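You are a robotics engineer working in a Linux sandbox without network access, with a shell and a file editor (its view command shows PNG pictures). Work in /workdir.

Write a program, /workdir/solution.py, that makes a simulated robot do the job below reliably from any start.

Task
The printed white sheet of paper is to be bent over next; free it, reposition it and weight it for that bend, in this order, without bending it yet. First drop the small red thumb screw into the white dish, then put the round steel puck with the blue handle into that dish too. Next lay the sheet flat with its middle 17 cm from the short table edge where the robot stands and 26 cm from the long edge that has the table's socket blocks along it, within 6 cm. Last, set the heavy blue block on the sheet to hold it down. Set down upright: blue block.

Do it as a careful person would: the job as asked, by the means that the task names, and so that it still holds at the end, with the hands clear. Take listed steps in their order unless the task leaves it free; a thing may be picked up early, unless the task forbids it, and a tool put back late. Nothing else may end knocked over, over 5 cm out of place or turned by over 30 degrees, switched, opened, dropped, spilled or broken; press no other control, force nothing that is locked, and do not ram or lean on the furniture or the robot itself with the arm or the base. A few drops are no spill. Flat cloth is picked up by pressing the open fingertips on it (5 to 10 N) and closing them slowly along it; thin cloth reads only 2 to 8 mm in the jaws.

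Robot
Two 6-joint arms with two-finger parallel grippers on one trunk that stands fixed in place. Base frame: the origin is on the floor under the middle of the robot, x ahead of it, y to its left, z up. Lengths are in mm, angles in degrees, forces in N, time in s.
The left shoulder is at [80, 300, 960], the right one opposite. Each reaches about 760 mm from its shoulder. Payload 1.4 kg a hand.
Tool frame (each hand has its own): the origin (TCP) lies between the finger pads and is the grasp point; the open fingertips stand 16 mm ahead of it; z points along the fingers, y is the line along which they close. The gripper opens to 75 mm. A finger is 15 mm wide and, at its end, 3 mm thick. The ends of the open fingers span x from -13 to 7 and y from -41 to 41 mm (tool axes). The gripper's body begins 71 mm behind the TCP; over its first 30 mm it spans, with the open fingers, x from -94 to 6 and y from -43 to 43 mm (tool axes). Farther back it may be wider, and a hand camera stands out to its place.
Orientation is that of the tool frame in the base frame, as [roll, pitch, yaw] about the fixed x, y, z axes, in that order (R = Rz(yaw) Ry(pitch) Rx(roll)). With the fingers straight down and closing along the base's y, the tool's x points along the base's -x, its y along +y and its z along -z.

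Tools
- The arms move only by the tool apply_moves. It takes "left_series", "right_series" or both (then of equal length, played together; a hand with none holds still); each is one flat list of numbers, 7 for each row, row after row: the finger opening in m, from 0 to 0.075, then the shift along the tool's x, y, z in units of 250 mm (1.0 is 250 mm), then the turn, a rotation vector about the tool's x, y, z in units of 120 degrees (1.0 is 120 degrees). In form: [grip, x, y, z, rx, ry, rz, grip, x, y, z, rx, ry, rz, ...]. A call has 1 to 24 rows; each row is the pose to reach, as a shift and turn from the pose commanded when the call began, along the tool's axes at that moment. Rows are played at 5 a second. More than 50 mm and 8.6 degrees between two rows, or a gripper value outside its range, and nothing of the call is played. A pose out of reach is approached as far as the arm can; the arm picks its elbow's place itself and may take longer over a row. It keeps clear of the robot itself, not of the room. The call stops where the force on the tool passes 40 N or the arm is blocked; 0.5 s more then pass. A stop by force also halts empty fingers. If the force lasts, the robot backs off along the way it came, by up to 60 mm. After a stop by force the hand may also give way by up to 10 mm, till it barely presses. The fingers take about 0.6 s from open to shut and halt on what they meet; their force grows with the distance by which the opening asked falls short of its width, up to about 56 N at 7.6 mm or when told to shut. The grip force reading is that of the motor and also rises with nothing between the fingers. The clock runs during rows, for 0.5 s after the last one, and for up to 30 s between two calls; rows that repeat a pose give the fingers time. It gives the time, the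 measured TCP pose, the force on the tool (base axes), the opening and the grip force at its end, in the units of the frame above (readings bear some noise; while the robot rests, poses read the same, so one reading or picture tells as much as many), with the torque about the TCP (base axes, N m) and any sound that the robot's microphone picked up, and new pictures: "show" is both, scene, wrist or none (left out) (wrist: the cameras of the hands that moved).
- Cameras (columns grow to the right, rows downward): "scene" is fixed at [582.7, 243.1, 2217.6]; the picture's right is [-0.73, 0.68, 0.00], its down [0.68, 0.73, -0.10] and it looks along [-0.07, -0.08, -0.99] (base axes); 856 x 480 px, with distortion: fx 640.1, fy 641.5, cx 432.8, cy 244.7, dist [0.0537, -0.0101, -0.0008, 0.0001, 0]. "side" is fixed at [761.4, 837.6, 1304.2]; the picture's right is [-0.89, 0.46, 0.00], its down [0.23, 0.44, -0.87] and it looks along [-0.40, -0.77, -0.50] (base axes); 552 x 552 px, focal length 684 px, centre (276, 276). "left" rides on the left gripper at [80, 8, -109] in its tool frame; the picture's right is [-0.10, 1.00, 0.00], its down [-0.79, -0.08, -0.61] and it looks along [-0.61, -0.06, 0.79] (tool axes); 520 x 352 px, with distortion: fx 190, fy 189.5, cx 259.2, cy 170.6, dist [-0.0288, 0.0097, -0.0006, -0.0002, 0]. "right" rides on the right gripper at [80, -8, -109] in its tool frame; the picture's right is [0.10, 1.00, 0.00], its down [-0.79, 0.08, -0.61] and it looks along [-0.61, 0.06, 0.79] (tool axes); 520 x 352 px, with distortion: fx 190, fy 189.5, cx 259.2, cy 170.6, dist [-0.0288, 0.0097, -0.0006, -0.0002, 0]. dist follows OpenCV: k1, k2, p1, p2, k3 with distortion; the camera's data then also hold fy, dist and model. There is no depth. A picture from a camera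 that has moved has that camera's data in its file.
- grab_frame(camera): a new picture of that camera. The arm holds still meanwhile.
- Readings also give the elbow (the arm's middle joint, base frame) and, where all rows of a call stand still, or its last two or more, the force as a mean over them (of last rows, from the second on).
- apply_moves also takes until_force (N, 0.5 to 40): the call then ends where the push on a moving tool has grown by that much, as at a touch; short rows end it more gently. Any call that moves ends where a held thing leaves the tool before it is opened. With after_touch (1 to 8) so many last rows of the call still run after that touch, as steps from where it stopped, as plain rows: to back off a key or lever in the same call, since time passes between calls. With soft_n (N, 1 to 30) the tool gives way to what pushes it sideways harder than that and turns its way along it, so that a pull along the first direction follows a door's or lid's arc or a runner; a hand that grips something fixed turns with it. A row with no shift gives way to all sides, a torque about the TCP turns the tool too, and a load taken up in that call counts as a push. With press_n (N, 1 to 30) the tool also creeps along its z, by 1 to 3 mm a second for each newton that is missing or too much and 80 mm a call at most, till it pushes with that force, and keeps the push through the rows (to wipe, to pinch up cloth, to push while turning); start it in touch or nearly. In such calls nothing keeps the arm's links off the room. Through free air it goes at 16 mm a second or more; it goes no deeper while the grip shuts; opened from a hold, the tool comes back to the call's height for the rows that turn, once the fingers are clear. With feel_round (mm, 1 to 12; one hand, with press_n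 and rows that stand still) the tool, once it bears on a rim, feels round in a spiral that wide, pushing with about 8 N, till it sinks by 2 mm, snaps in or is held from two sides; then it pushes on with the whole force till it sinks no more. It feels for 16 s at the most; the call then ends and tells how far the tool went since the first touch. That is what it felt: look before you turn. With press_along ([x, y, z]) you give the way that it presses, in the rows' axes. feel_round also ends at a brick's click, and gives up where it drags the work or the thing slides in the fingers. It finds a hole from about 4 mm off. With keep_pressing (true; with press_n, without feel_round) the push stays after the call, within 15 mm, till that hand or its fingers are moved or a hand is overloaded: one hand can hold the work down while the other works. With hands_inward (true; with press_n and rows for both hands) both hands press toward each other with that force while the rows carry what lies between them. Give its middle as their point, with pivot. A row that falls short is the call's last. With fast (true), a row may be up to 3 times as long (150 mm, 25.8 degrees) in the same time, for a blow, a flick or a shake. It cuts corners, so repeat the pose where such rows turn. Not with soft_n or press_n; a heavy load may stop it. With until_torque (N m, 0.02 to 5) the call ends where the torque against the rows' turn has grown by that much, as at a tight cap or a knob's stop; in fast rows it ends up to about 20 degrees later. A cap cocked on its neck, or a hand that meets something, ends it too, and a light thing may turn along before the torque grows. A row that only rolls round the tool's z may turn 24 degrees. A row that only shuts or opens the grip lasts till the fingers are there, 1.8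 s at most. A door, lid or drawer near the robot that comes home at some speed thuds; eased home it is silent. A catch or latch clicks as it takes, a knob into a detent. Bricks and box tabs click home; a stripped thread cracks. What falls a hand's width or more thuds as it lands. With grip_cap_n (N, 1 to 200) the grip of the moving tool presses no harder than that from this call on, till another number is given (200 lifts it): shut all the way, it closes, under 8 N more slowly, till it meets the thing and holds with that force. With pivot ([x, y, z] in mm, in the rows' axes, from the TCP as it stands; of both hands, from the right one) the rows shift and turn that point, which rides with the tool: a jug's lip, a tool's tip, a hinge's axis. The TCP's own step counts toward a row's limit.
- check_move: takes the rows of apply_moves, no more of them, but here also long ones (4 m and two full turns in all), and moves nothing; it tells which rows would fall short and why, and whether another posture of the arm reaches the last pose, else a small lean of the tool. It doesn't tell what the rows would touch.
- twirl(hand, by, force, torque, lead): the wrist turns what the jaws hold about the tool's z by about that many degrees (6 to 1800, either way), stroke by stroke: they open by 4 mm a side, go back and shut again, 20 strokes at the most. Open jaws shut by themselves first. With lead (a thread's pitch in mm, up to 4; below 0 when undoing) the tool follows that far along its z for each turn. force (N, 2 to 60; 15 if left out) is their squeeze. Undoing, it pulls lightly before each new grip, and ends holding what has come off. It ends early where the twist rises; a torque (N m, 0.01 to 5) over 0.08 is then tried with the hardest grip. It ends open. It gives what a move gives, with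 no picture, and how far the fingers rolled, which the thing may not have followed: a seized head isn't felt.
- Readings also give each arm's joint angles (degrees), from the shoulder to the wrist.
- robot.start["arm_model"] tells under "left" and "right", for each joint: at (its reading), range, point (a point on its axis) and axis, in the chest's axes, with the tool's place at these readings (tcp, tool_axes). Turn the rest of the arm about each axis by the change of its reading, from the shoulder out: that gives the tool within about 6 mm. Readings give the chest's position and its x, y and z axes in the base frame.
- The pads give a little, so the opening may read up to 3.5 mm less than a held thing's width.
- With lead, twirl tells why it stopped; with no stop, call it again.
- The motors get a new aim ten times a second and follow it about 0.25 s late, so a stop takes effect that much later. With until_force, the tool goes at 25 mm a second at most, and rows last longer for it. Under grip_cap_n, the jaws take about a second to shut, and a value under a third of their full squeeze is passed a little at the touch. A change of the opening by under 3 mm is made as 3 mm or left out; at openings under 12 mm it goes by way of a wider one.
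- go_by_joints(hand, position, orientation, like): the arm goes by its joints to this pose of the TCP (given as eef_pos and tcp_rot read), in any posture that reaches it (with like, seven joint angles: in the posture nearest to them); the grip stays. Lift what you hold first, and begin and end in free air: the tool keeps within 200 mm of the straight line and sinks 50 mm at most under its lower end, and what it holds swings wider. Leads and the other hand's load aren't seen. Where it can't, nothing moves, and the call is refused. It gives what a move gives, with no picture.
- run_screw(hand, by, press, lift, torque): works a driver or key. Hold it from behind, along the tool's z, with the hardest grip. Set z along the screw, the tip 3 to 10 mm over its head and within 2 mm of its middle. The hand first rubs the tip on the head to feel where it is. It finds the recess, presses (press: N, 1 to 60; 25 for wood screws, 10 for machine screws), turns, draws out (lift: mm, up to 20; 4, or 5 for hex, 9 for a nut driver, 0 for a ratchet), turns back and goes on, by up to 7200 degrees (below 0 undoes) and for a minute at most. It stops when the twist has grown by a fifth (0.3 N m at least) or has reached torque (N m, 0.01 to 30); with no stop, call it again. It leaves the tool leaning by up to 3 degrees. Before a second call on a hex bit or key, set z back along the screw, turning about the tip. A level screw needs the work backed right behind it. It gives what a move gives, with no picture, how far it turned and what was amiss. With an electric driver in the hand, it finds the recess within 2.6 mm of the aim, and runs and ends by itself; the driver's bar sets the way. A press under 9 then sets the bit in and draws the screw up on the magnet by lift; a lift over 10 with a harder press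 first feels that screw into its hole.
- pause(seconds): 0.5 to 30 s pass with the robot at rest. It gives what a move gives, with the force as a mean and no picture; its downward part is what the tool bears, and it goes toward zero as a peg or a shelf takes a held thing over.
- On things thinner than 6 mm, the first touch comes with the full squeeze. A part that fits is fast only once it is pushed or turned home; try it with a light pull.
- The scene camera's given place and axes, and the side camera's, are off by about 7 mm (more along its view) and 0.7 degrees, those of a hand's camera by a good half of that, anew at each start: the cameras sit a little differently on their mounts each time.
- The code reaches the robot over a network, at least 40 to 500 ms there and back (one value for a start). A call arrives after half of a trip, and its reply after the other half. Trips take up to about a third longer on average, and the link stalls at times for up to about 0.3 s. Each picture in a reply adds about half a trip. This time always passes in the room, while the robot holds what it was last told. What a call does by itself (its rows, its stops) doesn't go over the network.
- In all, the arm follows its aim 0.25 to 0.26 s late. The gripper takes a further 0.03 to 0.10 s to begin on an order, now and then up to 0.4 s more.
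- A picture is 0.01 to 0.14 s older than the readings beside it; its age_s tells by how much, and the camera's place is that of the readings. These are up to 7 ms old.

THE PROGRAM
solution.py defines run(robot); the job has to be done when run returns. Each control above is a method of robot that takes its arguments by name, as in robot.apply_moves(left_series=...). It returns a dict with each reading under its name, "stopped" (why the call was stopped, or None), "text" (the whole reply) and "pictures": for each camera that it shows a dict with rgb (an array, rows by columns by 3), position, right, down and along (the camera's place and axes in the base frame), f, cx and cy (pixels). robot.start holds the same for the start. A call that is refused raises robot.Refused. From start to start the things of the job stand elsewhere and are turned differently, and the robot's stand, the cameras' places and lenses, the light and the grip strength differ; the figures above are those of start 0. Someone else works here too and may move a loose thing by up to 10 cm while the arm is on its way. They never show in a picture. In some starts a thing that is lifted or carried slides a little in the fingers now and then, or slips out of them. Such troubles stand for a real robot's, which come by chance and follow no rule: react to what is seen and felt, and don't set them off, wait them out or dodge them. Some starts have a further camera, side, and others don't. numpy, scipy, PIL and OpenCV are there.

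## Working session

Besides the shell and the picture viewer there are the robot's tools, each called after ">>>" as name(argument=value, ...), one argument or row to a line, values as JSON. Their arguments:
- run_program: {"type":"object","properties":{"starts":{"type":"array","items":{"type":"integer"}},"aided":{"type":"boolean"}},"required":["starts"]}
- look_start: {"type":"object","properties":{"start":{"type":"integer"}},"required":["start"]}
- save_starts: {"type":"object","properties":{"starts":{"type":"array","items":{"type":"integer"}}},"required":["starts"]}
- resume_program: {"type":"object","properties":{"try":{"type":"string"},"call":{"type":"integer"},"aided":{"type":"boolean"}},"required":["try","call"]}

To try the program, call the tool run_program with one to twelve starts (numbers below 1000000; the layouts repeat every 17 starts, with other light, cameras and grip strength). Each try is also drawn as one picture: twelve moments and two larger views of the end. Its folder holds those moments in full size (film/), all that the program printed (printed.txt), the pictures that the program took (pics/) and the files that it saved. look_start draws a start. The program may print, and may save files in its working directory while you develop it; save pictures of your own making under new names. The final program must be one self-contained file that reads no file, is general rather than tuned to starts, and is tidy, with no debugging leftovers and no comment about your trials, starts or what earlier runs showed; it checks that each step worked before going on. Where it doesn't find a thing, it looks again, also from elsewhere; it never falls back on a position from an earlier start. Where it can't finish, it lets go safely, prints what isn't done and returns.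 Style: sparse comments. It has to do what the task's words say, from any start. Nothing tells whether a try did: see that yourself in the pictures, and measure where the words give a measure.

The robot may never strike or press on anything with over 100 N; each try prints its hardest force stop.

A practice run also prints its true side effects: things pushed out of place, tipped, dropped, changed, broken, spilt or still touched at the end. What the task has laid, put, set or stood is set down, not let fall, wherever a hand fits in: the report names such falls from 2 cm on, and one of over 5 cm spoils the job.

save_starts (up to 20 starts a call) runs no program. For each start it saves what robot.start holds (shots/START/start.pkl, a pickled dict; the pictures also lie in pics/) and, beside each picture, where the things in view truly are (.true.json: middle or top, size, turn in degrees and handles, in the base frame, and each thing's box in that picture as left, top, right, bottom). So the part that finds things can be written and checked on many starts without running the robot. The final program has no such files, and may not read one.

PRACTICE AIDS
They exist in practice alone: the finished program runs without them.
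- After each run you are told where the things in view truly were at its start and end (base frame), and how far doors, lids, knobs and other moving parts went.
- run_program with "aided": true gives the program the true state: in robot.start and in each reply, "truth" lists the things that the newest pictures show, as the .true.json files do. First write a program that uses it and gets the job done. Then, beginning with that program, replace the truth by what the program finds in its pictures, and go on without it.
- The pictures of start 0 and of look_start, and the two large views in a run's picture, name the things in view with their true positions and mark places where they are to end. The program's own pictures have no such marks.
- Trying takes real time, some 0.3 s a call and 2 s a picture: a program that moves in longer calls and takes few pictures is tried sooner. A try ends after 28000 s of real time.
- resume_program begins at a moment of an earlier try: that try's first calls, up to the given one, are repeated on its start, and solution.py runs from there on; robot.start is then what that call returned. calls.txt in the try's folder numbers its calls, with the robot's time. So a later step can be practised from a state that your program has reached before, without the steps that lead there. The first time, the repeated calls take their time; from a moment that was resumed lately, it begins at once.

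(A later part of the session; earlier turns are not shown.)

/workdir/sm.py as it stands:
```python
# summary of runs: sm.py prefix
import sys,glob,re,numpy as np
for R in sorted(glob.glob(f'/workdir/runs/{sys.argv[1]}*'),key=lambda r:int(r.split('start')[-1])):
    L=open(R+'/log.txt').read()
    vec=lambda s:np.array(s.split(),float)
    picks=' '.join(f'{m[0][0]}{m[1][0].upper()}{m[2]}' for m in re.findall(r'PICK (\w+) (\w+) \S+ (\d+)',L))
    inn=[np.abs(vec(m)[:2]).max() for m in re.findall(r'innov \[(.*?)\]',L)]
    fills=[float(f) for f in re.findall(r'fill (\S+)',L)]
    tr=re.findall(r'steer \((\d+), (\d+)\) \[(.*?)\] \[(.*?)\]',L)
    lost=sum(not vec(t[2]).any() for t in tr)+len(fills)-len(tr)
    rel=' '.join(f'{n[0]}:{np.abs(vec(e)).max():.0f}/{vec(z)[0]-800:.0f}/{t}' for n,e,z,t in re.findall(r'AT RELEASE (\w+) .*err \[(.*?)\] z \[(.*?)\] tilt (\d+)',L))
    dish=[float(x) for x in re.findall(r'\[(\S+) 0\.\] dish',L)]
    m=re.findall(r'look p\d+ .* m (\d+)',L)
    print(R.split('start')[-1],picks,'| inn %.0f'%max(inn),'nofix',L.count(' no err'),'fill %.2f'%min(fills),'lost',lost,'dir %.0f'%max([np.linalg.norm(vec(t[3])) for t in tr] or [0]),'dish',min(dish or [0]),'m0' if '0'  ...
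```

```bash
cd /workdir; python3 sm.py 013
```

```text
11 sL24 pR26 pL24 pL24 bL30 bR34 | inn 9 nofix 0 fill 0.79 lost 0 dir 2 dish 72.4  | s:2/4/1 p:22/0/0 p:46/0/0 p:5/12/2 b:12/0/1 b:3/0/1
16 sL24 sL24 pL54 pL24 pL24 bL36 bL36 bL36 bL36 bL36 | inn 3 nofix 0 fill 0.12 lost 0 dir inf dish 0.0  | s:3/1/1 s:1/4/0 p:2/0/2 p:36/0/0 p:2/11/1
24 sL24 pL28 bL40 bR24 | inn 4 nofix 0 fill 0.68 lost 0 dir 2 dish 55.4  | s:1/4/0 p:2/13/1 b:3/0/0 b:1/0/1
25 sL28 pL42 bL26 bL24 bL24 bL24 bL24 bR24 | inn 3 nofix 0 fill 0.76 lost 0 dir 4 dish 70.7  | s:1/8/2 p:0/12/2 b:56/0/0 b:27/0/0 b:31/0/0 b:57/0/0 b:3/0/0 b:2/0/1
26 sL36 pL42 bL32 bL32 bR26 | inn 5 nofix 0 fill 0.84 lost 0 dir 2 dish 56.3 m0 | s:2/4/1 p:3/11/1 b:33/0/0 b:4/0/0 b:1/0/1
27 sL34 pR34 pL24 bL28 bR24 | inn 3 nofix 0 fill 0.75 lost 0 dir 2 dish 56.6  | s:1/8/2 p:7/0/3 p:2/13/2 b:3/0/1 b:3/0/0
28 sL24 pR26 pL24 bL32 bR30 | inn 10 nofix 0 fill 0.34 lost 1 dir 2 dish 54.1  | s:3/4/0 p:3/0/2 p:1/11/0 b:13/0/0 b:4/0/2
29 sL24 pL36 bL24 bR32 | inn 3 nofix 0 fill 0.82 lost 2 dir 2 dish 68.3  | s:2/4/0 p:3/11/1 b:3/0/3
30 sL38 pR28 pL24 bL24 bR24 | inn 5 nofix 0 fill 0.66 lost 0 dir 2 dish 58.9  | s:5/9/3 p:2/0/1 p:2/13/1 b:5/0/2 b:6/0/1
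31 sL24 pL34 bL26 bR24 | inn 3 nofix 0 fill 0.83 lost 1 dir 2 dish 54.9  | s:1/4/0 p:2/10/1 b:3/0/0 b:1/0/0
32 sL24 pL24 bL42 bR24 | inn 4 nofix 0 fill 0.64 lost 0 dir 4 dish 60.9  | s:2/7/1 p:2/11/1 b:5/0/1 b:3/0/1
33 sL24 pL54 pL24 bL38 bR24 | inn 4 nofix 0 fill 0.81 lost 0 dir 2 dish 55.5  | s:3/8/3 p:3/0/2 p:2/13/1 b:4/0/1 b:4/0/1
```

```bash
cd /workdir && wc -l src/*.py && cat src/a_vision.py
```

```text
  462 src/a_vision.py
  264 src/b_hand.py
  484 src/c_job.py
   34 src/dev.py
 1244 total
"""Clear a sheet of paper, slide it to its place and weight it with a block.

The table's grid of holes serves as a ruler: every camera is located against it,
which removes the errors of the camera mounts and of the arms' own readings.
Lengths are in mm and angles in degrees, in the base frame unless said otherwise.
"""
from contextlib import suppress
from dataclasses import dataclass
from functools import partial
from itertools import product

import cv2
import numpy as np
from numpy.linalg import norm
from scipy import ndimage
from scipy.optimize import least_squares
from scipy.spatial import cKDTree
from scipy.spatial.transform import Rotation

TABLE_Z = 800.0
PITCH = 25.0
WORK_DEPTH = 400.0
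GOAL_FROM_CORNER = np.array([170.0, 260.0])
SHEET_HALF = np.array([105.0, 148.5])
DISH_RADIUS, DISH_HEIGHT, DISH_FLOOR = 46.5, 52.0, 4.0
UP = np.array([0.0, 0.0, 1.0])


def turn(vector):
    return Rotation.from_rotvec(vector, degrees=True).as_matrix()


def turn_vector(matrix):
    return Rotation.from_matrix(matrix).as_rotvec(degrees=True)


def bearing(vector):
    return np.degrees(np.arctan2(vector[1], vector[0]))


def wrap(value, period):
    return (value + period / 2) % period - period / 2


def whole_holes(vector):
    return np.r_[np.round(vector[:2] / PITCH) * PITCH, 0]


def circle(count):
    angles = np.linspace(0, 2 * np.pi, count, endpoint=False)
    return np.c_[np.cos(angles), np.sin(angles)]


def cylinder(radius, low, high):
    return np.array([[*(radius * xy), z] for xy in circle(20) for z in (low, high)])


def bevelled_box(half, bevel):
    corners = np.array(list(product((-1, 1), repeat=3)))
    return np.vstack([corners * (np.array(half) - bevel * (1 - face)) for face in np.eye(3)])


@dataclass
class Kind:
    body: np.ndarray    # the coloured part, about its own middle
    rests: list         # ways to lie on the table, upright first: (lean, height of that middle)
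    radius: float
    height: float
    round: bool = True

    def points(self, pos, yaw, upright):
        return self.body @ (turn(UP * yaw) @ turn([0, self.rests[not upright][0], 0])).T + pos


KINDS = {
    "screw": Kind(cylinder(11, -4.5, 4.5), [(0, 5.5), (97, 11.5)], 12, 28),
    "puck": Kind(cylinder(10, -19.5, 19.5), [(0, 30.5), (106, 15.5)], 22, 52),
    "block": Kind(bevelled_box([25, 29, 22], 2), [(0, 22)], 37, 55, round=False),
}
BLOCK_DISC = cylinder(20, 22, 33)


@dataclass
class Thing:
    pos: np.ndarray
    yaw: float = 0.0
    upright: bool = True
    misfit: float = 0.0
    in_dish: bool = False
    tipped: bool = False


# ---------------------------------------------------------------- cameras

class View:
    """A picture with its lens and the pose of its camera."""

    def __init__(self, picture):
        self.rgb = picture["rgb"][..., :3].astype(np.float32)
        self.grey = np.log(self.rgb.mean(2) + 15)
        self.white = np.full(3, 145.0)
        self.pos = np.array(picture["position"], float)
        axes = np.array([picture["right"], picture["down"], picture["along"]], float).T
        self.axes = turn(turn_vector(axes))
        self.focal = np.array([picture["f"], picture.get("fy", picture["f"])], float)
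        self.centre = np.array([picture["cx"], picture["cy"]], float)
        self.dist = np.array(picture.get("dist", np.zeros(5)), float)
        self.holes = np.zeros((0, 3))

    def shift(self, step):
        self.pos, self.holes = self.pos + step, self.holes + step

    def lens(self, local):
        depth = np.maximum(local[..., 2], 1.0)
        x, y = np.clip(local[..., 0] / depth, -9, 9), np.clip(local[..., 1] / depth, -9, 9)
        k1, k2, p1, p2, k3 = self.dist
        r2 = np.minimum(x * x + y * y, 3.5)
        gain = 1 + r2 * (k1 + r2 * (k2 + r2 * k3))
        u = x * gain + 2 * p1 * x * y + p2 * (r2 + 2 * x * x)
        v = y * gain + p1 * (r2 + 2 * y * y) + 2 * p2 * x * y
        return np.stack([u, v], -1) * self.focal + self.centre

    def project(self, points):
        return self.lens((np.asarray(points, float) - self.pos) @ self.axes)

    def rays(self, pixels):
        matrix = np.eye(3)
        matrix[:2, :2], matrix[:2, 2] = np.diag(self.focal), self.centre
        flat = cv2.undistortPoints(np.array(pixels, float).reshape(-1, 1, 2), matrix, self.dist)[:, 0]
        return np.c_[flat, np.ones(len(flat))] @ self.axes.T

    def on_level(self, pixels, height=0.0):
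        rays = self.rays(pixels)
        return self.pos + rays * (TABLE_Z + height - self.pos[2]) / np.minimum(rays[:, 2:], -1e-3)

    def shows(self, points, border=1):
        pixels = self.project(points)
        return np.all((pixels >= border) & (pixels < np.array(self.grey.shape[::-1]) - 1 - border), -1)

    def sample(self, image, points):
        pixels = self.project(points).astype(np.float32)
        return cv2.remap(image, pixels[..., 0], pixels[..., 1], cv2.INTER_LINEAR,
                         borderMode=cv2.BORDER_REPLICATE)


def level_grid(low, high, step, height=0.0):
    x, y = np.meshgrid(np.arange(low[0], high[0], step), np.arange(low[1], high[1], step), indexing="ij")
    return np.stack([x, y, np.full(x.shape, TABLE_Z + height)], -1)


def dark_dots(view):
    """Pixels of small round dark spots, the clearest first."""
    response = 0
    for sigma in (1.2, 2.0):
        smooth = cv2.GaussianBlur(view.grey, (0, 0), sigma)
        uu, vv, uv = (cv2.Sobel(smooth, -1, *order) / 4 for order in ((2, 0), (0, 2), (1, 1)))
        response = response + sigma ** 2 / 2 * ((uu + vv) / 2 - 1.15 * np.hypot((uu - vv) / 2, uv))
    peaks = (response == ndimage.maximum_filter(response, 5)) & (response > 0.018)
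    peaks &= cv2.GaussianBlur(view.grey, (0, 0), 4) > np.log(75)
    v, u = np.array(np.nonzero(peaks[2:-2, 2:-2])) + 2
    top = response[v, u]

    def offset(before, after):
        return 0.5 * (before - after) / np.minimum(before - 2 * top + after, -1e-9)

    pixels = np.c_[u + offset(response[v, u - 1], response[v, u + 1]),
                   v + offset(response[v - 1, u], response[v + 1, u])]
    return pixels[np.argsort(-top)]


def grid_guesses(rays, height, doubt):
    """Camera poses (turn, place over a hole) that put most of the rays on a square grid."""
    scales, yaws = np.linspace(-0.012, 0.012, 17) * doubt, np.radians(np.linspace(-doubt, doubt, 21))
    warps = np.exp(scales[:, None] + 1j * yaws).ravel()
    weights = np.linspace(1, 0.4, len(rays), dtype=np.float32)
    guesses = []
    for tilt in product(np.linspace(-doubt, doubt, 13), repeat=2):
        tipped = rays @ turn([*tilt, 0]).T
        spots = (tipped[:, 0] + 1j * tipped[:, 1]) * height / np.maximum(-tipped[:, 2], 1e-3)
        phase = (warps[:, None] * spots * (2 * np.pi / PITCH)).astype(np.complex64)
        waves = np.array([np.cos(p) @ weights + 1j * (np.sin(p) @ weights) for p in (phase.real, phase.imag)])
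        scores = np.abs(waves).prod(0)
        k = scores.argmax()
        rotation = turn_vector(turn(UP * np.angle(warps[k], deg=True)) @ turn([*tilt, 0]))
        place = -np.angle(waves[:, k]) * PITCH / (2 * np.pi)
        guesses.append((scores[k], np.r_[rotation, place, height * abs(warps[k])]))
    return [pose for _, pose in sorted(guesses, key=lambda guess: -guess[0])[:4]]


def fit_to_grid(view, grid_origin, doubt, reach):
    """Correct the view's pose by the table's holes; False if too few are seen."""
    pixels = dark_dots(view)
    if len(pixels) < 24:
        return False
    spots = view.on_level(pixels)
    near = (norm(spots - view.pos, axis=1) < reach) & np.all(np.abs(spots[:, :2] - [610, 0]) < [280, 600], 1)
    if near.sum() < 24:
        return False
    pixels = pixels[near]
    rays = view.rays(pixels)
    best_pose, best_holes = None, []
    for pose in grid_guesses(rays[:70], view.pos[2] - TABLE_Z, doubt):
        for tolerance, count in ((5, 70), (4, None), (3, None), (2.5, None)):
            turned = rays[:count] @ turn(pose[:3]).T
            spots = pose[3:5] + turned[:, :2] * pose[5] / np.maximum(-turned[:, 2:], 1e-3)
            hit = norm(wrap(spots, PITCH), axis=1) < tolerance
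            if hit.sum() < 10:
                break
            holes = np.c_[np.round(spots[hit] / PITCH) * PITCH, np.zeros(hit.sum())]
            seen = pixels[:count][hit]
            fit = least_squares(lambda p: (view.lens((holes - p[3:]) @ turn(p[:3]) @ view.axes) - seen).ravel(),
                                pose, loss="cauchy", f_scale=0.4, max_nfev=30)
            pose = fit.x
        else:
            holes = holes[norm(fit.fun.reshape(-1, 2), axis=1) < 0.7]
            if len(holes) > len(best_holes):
                best_pose, best_holes = pose, holes
    view.dev = (len(best_holes), len(pixels))  #DEV
    if len(best_holes) < 20 + 0.04 * len(pixels) or np.abs(best_pose[:3]).max() > 1.3 * doubt:
        return False
    shift = wrap(best_pose[3:5] + grid_origin - view.pos[:2], PITCH)
    view.pos = np.r_[view.pos[:2] + shift, TABLE_Z + best_pose[5]]
    view.axes = turn(best_pose[:3]) @ view.axes
    view.holes = best_holes + view.pos - best_pose[3:]
    view.white = np.median(view.sample(view.rgb, view.holes[None] + [PITCH / 2, PITCH / 4, 0])[0], 0)
    return True


def fit_to_anchor(view, anchor):
    """Correct the view's pose by the print and holes that it shares with a well placed view; False if too few."""
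    rows, columns = view.grey.shape
    for levels in (3, 1):
        ground = view.on_level(np.mgrid[:columns, :rows].T).reshape(rows, columns, 3)
        usable = anchor.shows(ground, 8) & (norm(ground - view.pos, axis=2) < 280)
        expected, actual = (np.clip(128 + 150 * (grey - cv2.GaussianBlur(grey, (0, 0), 15)), 0, 255).astype(np.uint8)
                            for grey in (anchor.sample(anchor.grey, ground), view.grey))
        marks = cv2.goodFeaturesToTrack(expected, 200, 0.02, 7, mask=usable.astype(np.uint8), blockSize=5)
        if marks is None or len(marks) < 30:
            return False
        seen = cv2.calcOpticalFlowPyrLK(expected, actual, marks, None, winSize=(21, 21), maxLevel=levels)[0][:, 0]
        points = view.on_level(marks) - view.pos
        pose = np.zeros(6)
        for scale in (3, 0.5):
            fit = least_squares(lambda p: (view.lens((points - p[3:]) @ turn(p[:3]) @ view.axes) - seen).ravel(),
                                pose, loss="cauchy", f_scale=scale, max_nfev=30)
            pose = fit.x
        view.pos, view.axes = view.pos + pose[3:], turn(pose[:3]) @ view.axes
    agree = norm(fit.fun.reshape(-1, 2), axis=1) < 0.8
    view.dev = (int(agree.sum()), len(agree))  #DEV
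    return agree.sum() > max(25, 0.4 * len(agree))


FINGER_TIP = np.array([5.7, 39.5, 14.0])
FINGER_OUTLINE = np.array([[-20, 0], [-14, -1.2], [-8, -1.8], [-1, -1.7], [0, -0.9], [0, 0.8],
                           [-2, 2.7], [-8, 7.9], [-20, 17.9]])


def fit_mount(view, place, axes):
    """The camera's place in the tool frame, from the open fingertips, and how well they matched."""
    step, corner = 0.25, np.array([-16.75, -8.5])
    shape = np.ones((88, 112), np.float32)
    cv2.fillPoly(shape, [np.round((FINGER_OUTLINE - corner)[:, ::-1] / step).astype(np.int32)], 0)
    shape = cv2.GaussianBlur(shape, (0, 0), 2.5)
    plane = level_grid([-28, 17], [28, 73], step, FINGER_TIP[2] - TABLE_Z)
    lines, through, scores = 0, 0, []
    for mirror in ([1, 1, 1], [1, -1, 1]):
        patch = view.sample(view.grey, (plane * mirror - place) @ axes @ view.axes.T + view.pos)
        _, score, _, (column, row) = cv2.minMaxLoc(cv2.matchTemplate(patch, shape, cv2.TM_CCOEFF_NORMED))
        ray = (plane[row, column] - [*corner, 0]) * mirror - place
        across = np.eye(3) - np.outer(ray, ray) / (ray @ ray)
        lines, through = lines + across, through + across @ (FINGER_TIP * mirror)
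        scores.append(score)
    return np.linalg.solve(lines, through), min(scores)


# ---------------------------------------------------------------- finding things

def find_table_edge(view, axis, sign):
    """The x or y at which the top ends: beyond its last holes, a plain margin meets the warmer floor."""
    places = sign * view.holes[:, axis]
    lines, counts = np.unique(np.round(places, 1), return_counts=True)
    if not np.any(counts >= 3):
        return None
    last = lines[counts >= 3].max()
    steps = np.arange(12.0, 72.0)
    points = view.holes[np.abs(places - last) < 1, None] + sign * np.eye(3)[axis] * steps[:, None]
    points = points[view.shows(points).all(1)]
    if len(points) < 2:
        return None
    profile = np.median(np.log(view.sample(view.rgb, points) + 15), 0)
    warmth, grey = profile[:, 0] - profile[:, 2], profile.mean(1)
    change = ndimage.gaussian_filter1d(warmth[8:] - warmth[:-8], 1.5)
    at = change.argmax()
    if change[at] < 0.1 or at < 16 or np.ptp(grey[:at - 2]) > 0.2:
        return None
    return sign * (last + steps[at + 4])


def colour_margin(view, name):
    """Positive where the picture has the colour of the named thing."""
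    r, g, b = np.moveaxis(cv2.GaussianBlur(view.rgb, (0, 0), 0.7) / view.white.astype(np.float32), 2, 0)
    if name == "screw":
        return np.minimum(r - 2 * g + b, r - g) - np.clip(0.33 * r, 0.1, 0.2)
    if name == "puck":
        return np.minimum(b - 1.15 * r, b - g) - np.clip(0.31 * b, 0.07, 0.16)
    return np.minimum.reduce([b - 1.15 * r - 0.035, 0.3 * (0.85 - g), 0.2 - (b - g)])


def coloured_patches(view, name):
    """Outlines, in pixels, of the patches of the thing's colour, the largest first."""
    margin = cv2.resize(colour_margin(view, name), None, fx=3, fy=3, interpolation=cv2.INTER_LINEAR)
    mask = cv2.morphologyEx((margin > 0).astype(np.uint8), cv2.MORPH_OPEN, np.ones((3, 3), np.uint8))
    contours = cv2.findContours(mask, cv2.RETR_EXTERNAL, cv2.CHAIN_APPROX_SIMPLE)[0]
    outlines = [(contour[:, 0].astype(np.float32) - 1) / 3 for contour in contours]
    return sorted((o for o in outlines if cv2.contourArea(o) > 3), key=cv2.contourArea, reverse=True)


def fit_outline(view, outline, name, upright):
    """Lay the body on the table so that its picture has the given outline."""
    kind, sides = KINDS[name], circle(32).T
    extents = (outline @ sides).max(0)
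    start = view.on_level((outline.min(0) + outline.max(0)) / 2, kind.rests[not upright][1])[0]
    pixel_size = (start - view.pos) @ view.axes[:, 2] / view.focal[0]
    upward = (view.project(start + UP) - view.project(start)) @ sides * pixel_size
    # Seen at a slant, the block's disc hides its far corners and the puck's steel mirrors its handle.
    unsure = upward > 0.3 if name == "block" else (upward < -0.5) & (name == "puck" and upright)
    weights = np.where(unsure, 0.15, 1)

    def misfit(p):
        drawn = view.project(kind.points([p[0], p[1], start[2]], p[2], upright))
        return np.r_[((drawn @ sides).max(0) + p[3] - extents) * weights, np.full(8, p[3])] * pixel_size

    yaws = range(0, 360, 60) if not upright else [0] if kind.round else range(0, 180, 30)
    fit = min((least_squares(misfit, [*start[:2], yaw, 0], loss="soft_l1", max_nfev=25) for yaw in yaws),
              key=lambda f: f.cost)
    return Thing(np.r_[fit.x[:2], start[2]], fit.x[2], upright, np.abs(fit.fun).mean())


def find_coloured(view, name, low, high, known=None):
    """The best match for the screw, the puck or the block within the bounds; in doubt it stands as known."""
    kind, found = KINDS[name], []
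    patches = coloured_patches(view, name)
    while patches and cv2.contourArea(patches[0]) > 14:
        parts = [patches.pop(0)]
        spot = view.on_level((parts[0].min(0) + parts[0].max(0)) / 2, kind.rests[0][1])[0]
        if np.any(spot[:2] < low) or np.any(spot[:2] > high):
            continue
        drawn = cv2.convexHull(view.project(kind.body + spot).astype(np.float32))
        others = []
        for patch in patches:
            belongs = cv2.minEnclosingCircle(np.vstack(parts + [patch]))[1] < cv2.minEnclosingCircle(drawn)[1]
            (parts if belongs else others).append(patch)
        patches = others
        if 0.15 < sum(map(cv2.contourArea, parts)) / max(cv2.contourArea(drawn), 1) < 3:
            found += [fit_outline(view, np.vstack(parts), name, not lean) for lean, _ in kind.rests]
    view.found = found  #DEV
    found = [thing for thing in found if thing.misfit < 1.5 + 0.08 * kind.radius]
    factor, handicap = (1.2, 0.3) if known is None else (1.15 if known.upright else 0.67, 0)
    return min(found, key=lambda t: t.misfit if t.upright else factor * t.misfit + handicap, default=None)


def fill_hull(image, pixels, value):
    cv2.fillConvexPoly(image, cv2.convexHull(np.round(pixels).astype(np.int32)), value)


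def direction_to(view, name, thing, visible=1.0, slack=20):
    """The direction in which the thing's expected silhouette is best filled by its colour."""
    if not view.shows(thing.pos):
        return None
    drawn = view.project(KINDS[name].points(thing.pos, thing.yaw, thing.upright))
    corner = np.floor(drawn.min(0))
    size = np.ceil(drawn.max(0) - corner).astype(int) + 1
    silhouette = np.zeros(size[::-1], np.float32)
    fill_hull(silhouette, drawn - corner, 1)
    if name == "block":
        fill_hull(silhouette, view.project(BLOCK_DISC + thing.pos) - corner, 0)
    mask = ndimage.binary_fill_holes(colour_margin(view, name) > 0).astype(np.float32)
    window = cv2.warpAffine(mask, np.c_[np.eye(2), slack - corner], tuple(size + 2 * slack))
    filled = cv2.matchTemplate(window, silhouette, cv2.TM_CCORR) / silhouette.sum()
    view.dev = filled.max()  #DEV
    if filled.max() < 0.6 * visible - 0.2:
        return None
    shift = np.argwhere(filled > filled.max() - 0.02).mean(0)[::-1] - slack
    ray = view.rays(view.project(thing.pos) + shift)[0]
    return ray / norm(ray)


def disc_on_top(view, block):
    spots = np.c_[circle(12) * 9, np.full(12, BLOCK_DISC[:, 2].max())] + block.pos
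    return np.mean(view.sample(colour_margin(view, "block"), spots[None]) > 0) < 0.6


def find_in_dish(view, name, dish):
    """The screw or the puck, where its colour shows through the dish's opening."""
    for outline in coloured_patches(view, name):
        middle = (outline.min(0) + outline.max(0)) / 2
        if cv2.contourArea(outline) > 8 and norm(view.on_level(middle, DISH_HEIGHT)[0] - dish.pos) < DISH_RADIUS:
            return Thing(view.on_level(middle, DISH_FLOOR + KINDS[name].rests[0][1])[0], in_dish=True)
    return None


def find_dish(view, low, high):
    """The bright ring of the rim's size, at the rim's height, that hides the holes behind it."""
    step, border = 2.0, 29
    points = level_grid(np.array(low) - border * step, np.array(high) + border * step, step, DISH_HEIGHT - 1)
    shown = view.shows(points)
    grey = cv2.GaussianBlur(view.sample(view.grey, points), (0, 0), 0.7)
    slope = np.array(np.gradient(grey)) * shown
    slope /= np.hypot(norm(slope, axis=0), 0.015)
    offsets = np.mgrid[-border:border + 1, -border:border + 1] * step
    radius = np.maximum(norm(offsets, axis=0), 1)
    ring = np.exp(-0.5 * ((radius - DISH_RADIUS - 2) / 1.5) ** 2)
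    score = -sum(cv2.filter2D(slope[k], -1, ring / ring.sum() * offsets[k] / radius) for k in (0, 1))

    colour = view.rgb / view.white
    plain = ((colour.min(2) > 0.55) & (colour.max(2) < 1.35 * colour.min(2))).astype(np.float32)
    inside = (radius < DISH_RADIUS - 4).astype(np.float32)
    score *= cv2.filter2D(view.sample(plain, points) * shown, -1, inside / inside.sum()) > 0.5
    if len(view.holes):
        holes = view.on_level(view.project(view.holes), DISH_HEIGHT - 1)
        score *= cKDTree(holes).query(points, k=2)[0][..., 1] > DISH_RADIUS - 4

    score, points = score[border:-border, border:-border], points[border:-border, border:-border]
    best = np.unravel_index(score.argmax(), score.shape)
    view.dev = (score[best], score[norm(points - points[best], axis=2) > 25].max(initial=0))  #DEV
    if score[best] < 0.36:
        return None
    weights = np.maximum(score - 0.8 * score[best], 0) * (norm(points - points[best], axis=2) < 8)
    return Thing(np.tensordot(weights, points, 2) / weights.sum())


def find_sheet(view, low, high):
    """The rectangle of the sheet's size that hides the holes and is brighter than its surround."""
    step = 3.0
    middle = np.r_[(np.array(low) + high) / 2, TABLE_Z]
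    half = norm(np.array(high) - low) / 2 + SHEET_HALF[1]
    square = level_grid([-half] * 2, [half] * 2, step, -TABLE_Z)
    bare = np.zeros_like(view.grey)
    for cell in view.project(view.holes[:, None] + np.c_[circle(8) * PITCH / 2, np.zeros(8)]):
        fill_hull(bare, cell, 1)
    best_score, best = 0, None
    for yaw in np.arange(-90, 90, 2.0):
        points = square @ turn(UP * yaw).T + middle
        grey = view.sample(view.grey, points)
        shown = view.shows(points)
        sides = []
        for axis in (0, 1):
            band = ndimage.uniform_filter1d(grey, 9, 1 - axis)
            rise = sum(np.roll(band, -k, axis) - np.roll(band, k, axis) for k in (1, 2)) / 2
            rise = np.tanh(rise / 0.3) * shown
            rise = ndimage.uniform_filter1d(rise, int(SHEET_HALF[1 - axis] / step) * 2 - 1, 1 - axis)
            reach = round(SHEET_HALF[axis] / step)
            sides += [np.roll(rise, reach, axis), -np.roll(rise, -reach, axis)]
        score = np.sqrt(np.maximum(sides, 0)).mean(0)
        score *= np.all((points[..., :2] > low) & (points[..., :2] < high), -1)
        score -= ndimage.uniform_filter(view.sample(bare, points), (2 * SHEET_HALF / step).astype(int) - 6)
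        at = np.unravel_index(score.argmax(), score.shape)
        if score[at] > best_score:
            best_score, best = score[at], Thing(points[at], yaw)
    view.dev = best_score  #DEV
    return best if best_score > 0.62 else None
```

```bash
cd /workdir && cat src/b_hand.py
```

```text
# ---------------------------------------------------------------- the hands

OPEN = 75.0
TRAVEL_Z = TABLE_Z + 120
ARM_STRETCH = 511.0
JOINT_GIVE = np.array([0.7, 0.7, 0.7, 0.7, 5.7, 5.7, 5.7]) / 1000   # degrees per N mm
FAULT_SPREAD = np.array([1, 1, 1, 1.5, 5, 3, 3, 20, 20, 20])        # seven joints, then a fixed shift
LOOK_SPREAD = np.array([2.5, 2.5, 2, 0.5, 0.5, 0.5])


class Trouble(Exception):
    """A step did not go as planned."""


@dataclass
class Load:
    name: str
    place: np.ndarray   # the middle of its foot, in the tool frame
    tilt: float
    origin: np.ndarray
    aloft: bool = False


def tool_axes(heading, tilt):
    """Fingers down, then tilted up toward the heading; they close along a level line."""
    return turn(UP * heading) @ turn([0, -tilt, 0]) @ np.diag([-1.0, 1.0, -1.0])


def ahead(heading):
    return turn(UP * heading)[:, 0]


def hand_outline(gap):
    """Points on the underside of the fingers, the body and the camera, in the tool frame."""
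    finger = [(6, 3, 16), (-12, 3, 16), (6, 8, -10), (-30, 6, -8), (6, 15, -35), (-55, 10, -35),
              (6, 24, -55), (-95, 8, -50)]
    points = [(x, side * (gap / 2 + y), z) for x, y, z in finger for side in (-1, 1)]
    points += [(x, y, z) for x, z in ((88, -106), (104, -122)) for y in (-20, 20)]
    return np.array(points + [(6, 0, -60), (45, 0, -118), (-145, 0, -135)], float)


class Hand:
    """One arm; pos and axes are its readings, corrected by what its camera has seen."""

    def __init__(self, robot, side):
        self.robot, self.side = robot, side
        self.model = {key: np.array(value) for key, value in robot.start["arm_model"][side].items()}
        self.joints = self.model["point"] + robot.start["chest position"]
        self.base = np.r_[self.joints[0, :2], self.joints[1, 2]]
        self.grip, self.load = OPEN, None
        self.read(robot.start)
        self.aim_pos, self.aim_axes = self.read_pos, self.read_axes
        view = View(robot.start["pictures"][side])
        self.camera_place = self.read_axes.T @ (view.pos - self.read_pos)
        self.camera_axes = self.read_axes.T @ view.axes
        self.mounts, self.white, self.anchor = [], view.white, view
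        self.normal, self.evidence = np.diag(FAULT_SPREAD ** -2.0), np.zeros(len(FAULT_SPREAD))
        self.trim = np.zeros(6)
        self.learn(np.zeros(6), slice(0, 3), 2)

    # ------------------------------------------------------------ where it is

    def read(self, reply):
        self.read_pos = np.array(reply[f"{self.side}_eef_pos"], float)
        self.read_axes = Rotation.from_euler("xyz", reply[f"{self.side}_tcp_rot"], degrees=True).as_matrix()
        self.gap = reply[f"{self.side}_finger_gap"]
        self.angles = reply[f"{self.side}_joint angles"]  #DEV
        rotation, shift, columns = np.eye(3), np.zeros(3), []
        for axis, point, angle in zip(self.model["axis"], self.joints, reply[f"{self.side}_joint angles"] - self.model["at"]):
            hinge, place = rotation @ axis, rotation @ point + shift
            columns.append(np.r_[np.radians(np.cross(hinge, self.read_pos - place)), hinge])
            rotation = rotation @ turn(axis * angle)
            shift = place - rotation @ point
        self.jacobian = np.array(columns).T
        self.fault_effects = np.c_[self.jacobian, np.eye(6, 3)]

    def learn(self, error, rows, weight):
        """Explain these rows of the readings' error, with all earlier ones, by faults of the joints."""
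        effects = (self.fault_effects / LOOK_SPREAD[:, None])[rows]
        self.normal += weight * effects.T @ effects
        self.evidence += weight * effects.T @ (error / LOOK_SPREAD)[rows]
        self.faults = np.linalg.solve(self.normal, self.evidence)

    @property
    def error(self):
        return self.fault_effects @ self.faults + self.trim

    @property
    def pos(self):
        return self.read_pos + self.error[:3]

    @property
    def axes(self):
        return turn(self.error[3:]) @ self.read_axes

    @property
    def heading(self):
        return bearing(self.axes[:, 1]) - 90

    @property
    def foot(self):
        return self.pos + self.axes @ self.load.place

    @property
    def mount(self):
        return np.median(self.mounts, 0) if self.mounts else self.camera_place

    def place(self, view):
        """Put the view where the hand's camera is thought to be."""
        view.pos, view.axes, view.white = self.pos + self.axes @ self.mount, self.axes @ self.camera_axes, self.white
        return view

    def snap(self, picture=None):
        if picture is None:
            reply = self.robot.grab_frame(camera=self.side)
            picture = reply["pictures"][self.side]
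            dev_frame(reply)  #DEV
        view = View(picture)
        if self.gap > OPEN - 1:
            mount, score = fit_mount(view, self.camera_place, self.camera_axes)
            if score > 0.8:
                self.mounts.append(mount)
        dev_view(self, self.place(view))  #DEV
        return self.place(view)

    def error_in(self, view):
        axes = view.axes @ self.camera_axes.T
        return np.r_[view.pos - axes @ self.mount - self.read_pos, turn_vector(axes @ self.read_axes.T)]

    def measure(self, view, grid_origin):
        """The error of the readings, up to whole holes; None if the view shows too few of them."""
        if not any(fit_to_grid(view, grid_origin, doubt, 450) for doubt in (4, 11)):
            return None
        self.white = view.white
        return self.error_in(view)

    def look(self, grid_origin, picture=None):
        """A picture whose holes correct the hand's pose."""
        view = self.anchor = self.snap(picture)
        error = self.measure(view, grid_origin)
        before = self.error  #DEV
        if error is not None:
            weight = min(len(view.holes) / 80, 1) ** 2 * (1 if self.mounts else 0.2)
            self.learn(error, slice(2, 6), weight)
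            step = whole_holes(self.error - error)
            view.shift(step)
            error[:3] += step
            self.learn(error, slice(0, 2), weight)
            self.trim += error - self.error
        dev_look(self, view, before)  #DEV
        return view

    def follow(self):
        """A picture that corrects the hand's pose by what it shares with the one before."""
        view = self.snap()
        before = self.error  #DEV
        if fit_to_anchor(view, self.anchor):
            step = self.error_in(view) - self.error
            if norm(step[:3]) < 12 and norm(step[3:]) < 2:
                self.trim += step
        self.anchor = self.place(view)
        self.dev = (view.dev, (self.error - before)[:3])  #DEV
        return view

    def stretch(self, pos, axes):
        """Distance from shoulder to wrist at this pose; infinite if the wrist cannot take it."""
        centre = pos - self.faults[-3:] + axes @ [-44.5, 0, -166] - self.base
        outward = ahead(bearing(centre))
        along = np.array([axes[:, 2] @ outward, axes[2, 2]])
        wrist = np.array([centre @ outward - 20, centre[2]]) - 74 * along / norm(along)
        distance = norm(wrist)
        forearm = bearing(wrist) - np.degrees(np.arccos(min(distance / 516, 1))) - 14
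        if abs(forearm - bearing(along)) > 82 or abs(wrap(bearing(axes[:, 1]) - 90 - bearing(outward), 360)) > 100:
            return np.inf
        return distance

    # ------------------------------------------------------------ moving

    def move(self, *poses, grip=None, pace=30.0, hold=0, **options):
        """Go through the (position, axes) poses at up to `pace` mm a row.

        The motors' aim keeps its present lead over the arm, which is what bears a load.
        """
        self.grip = self.grip if grip is None else grip
        stops = [(self.pos, self.axes), *poses]
        places = np.array([np.r_[pos - self.pos, turn_vector(axes @ self.axes.T)] for pos, axes in stops])
        legs = np.diff(places, axis=0)
        times = np.r_[0, np.cumsum(np.maximum(norm(legs[:, :3], axis=1) / pace, norm(legs[:, 3:], axis=1) / 6) + 1e-6)]
        count = int(np.ceil(times[-1]))
        speeds = np.r_[0.3, 0.7, np.ones(count - 2), 0.7, 0.3] if count > 1 else np.ones(2)
        moments = np.r_[np.cumsum(speeds) / speeds.sum(), np.ones(hold)] * times[-1]
        lead, lead_turn = self.aim_pos - self.read_pos, turn_vector(self.aim_axes @ self.read_axes.T)
        aims = []
        for row in np.array([np.interp(moments, times, column) for column in places.T]).T:
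            pos = self.read_pos + row[:3]
            swing = turn(UP * (bearing(pos - self.base) - bearing(self.read_pos - self.base)))
            aims.append((pos + swing @ lead, turn(swing @ lead_turn) @ turn(row[3:]) @ self.read_axes))
        for first in range(0, len(aims), 24):
            self.play(aims[first:first + 24], options)

    def play(self, aims, options):
        series = []
        for pos, axes in aims:
            series += [self.grip / 1000, *(self.aim_axes.T @ (pos - self.aim_pos) / 250),
                       *(turn_vector(self.aim_axes.T @ axes) / 120)]
        reply = self.robot.apply_moves(**{f"{self.side}_series": [float(v) for v in series]}, **options)
        self.read(reply)
        step = aims[-1][0] - self.aim_pos  #DEV
        self.aim_pos, self.aim_axes = aims[-1]
        dev_move(self, step, reply)  #DEV
        if reply["stopped"]:
            self.aim_pos, self.aim_axes = self.read_pos, self.read_axes
            raise Trouble(f"the {self.side} arm stopped: {reply['stopped']}")

    def shift(self, vector, **options):
        self.move((self.pos + vector, self.axes), **options)

    def set_grip(self, gap, **options):
        self.shift(np.zeros(3), grip=min(gap, OPEN), hold=3, **options)

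    def exert(self, force):
        """Lead the soft joints by as much as makes the tool push with this much more force."""
        lead = self.jacobian @ (JOINT_GIVE * (force @ np.degrees(self.jacobian[:3])))
        self.move((self.pos + lead[:3], turn(lead[3:]) @ self.axes), pace=12)

    def relax(self):
        """Take the aim back to where the arm is, so that it neither pushes nor springs."""
        self.move((self.pos + self.read_pos - self.aim_pos, self.read_axes @ self.aim_axes.T @ self.axes), pace=10)

    def mark_slack(self):
        """Note that the arm hangs free, so that its aim is where it reads."""
        self.aim_pos = self.read_pos
        if norm(turn_vector(self.aim_axes @ self.read_axes.T)) > 3:
            self.aim_axes = self.read_axes

    def lower(self, depth):
        """Sink in small steps; True where something holds the hand up within this depth."""
        start, axes, slack = self.pos, self.axes, 14.0
        while self.pos[2] > start[2] - depth:
            height = self.pos[2]
            self.move((np.r_[(start[:2] + self.pos[:2]) / 2, height - 5], axes))
            sunk = height - self.pos[2]
            slack = 7.0 if sunk > 3.5 else slack - 5 + sunk
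            if slack < 0:
                return True
        return False

    def hover(self, place):
        """High over the place, or as near to it as the wrist allows, for a look at the table."""
        heading, reach = bearing(place - self.base), np.clip(norm((place - self.base)[:2]), 330, 470)
        pos = np.r_[(self.base + reach * ahead(heading))[:2], TRAVEL_Z + 25]
        self.move((np.r_[self.pos[:2], pos[2]], self.axes), (pos, tool_axes(heading, 12)), grip=OPEN, pace=40)

    def park(self):
        """Up, and out to the side of the table."""
        heading = 50 * np.sign(self.base[1])
        home = np.r_[(self.base + 340 * ahead(heading))[:2], TRAVEL_Z + 20]
        if norm(self.pos - home) > 40:
            self.mark_slack()
            inward = -ahead(bearing(self.pos - self.base))
            above = self.pos + (UP + 0.25 * inward) * max(home[2] - self.pos[2], 0)
            self.move((above, self.axes), (home, tool_axes(heading, 15)), pace=40)
            self.trim = np.zeros(6)
```

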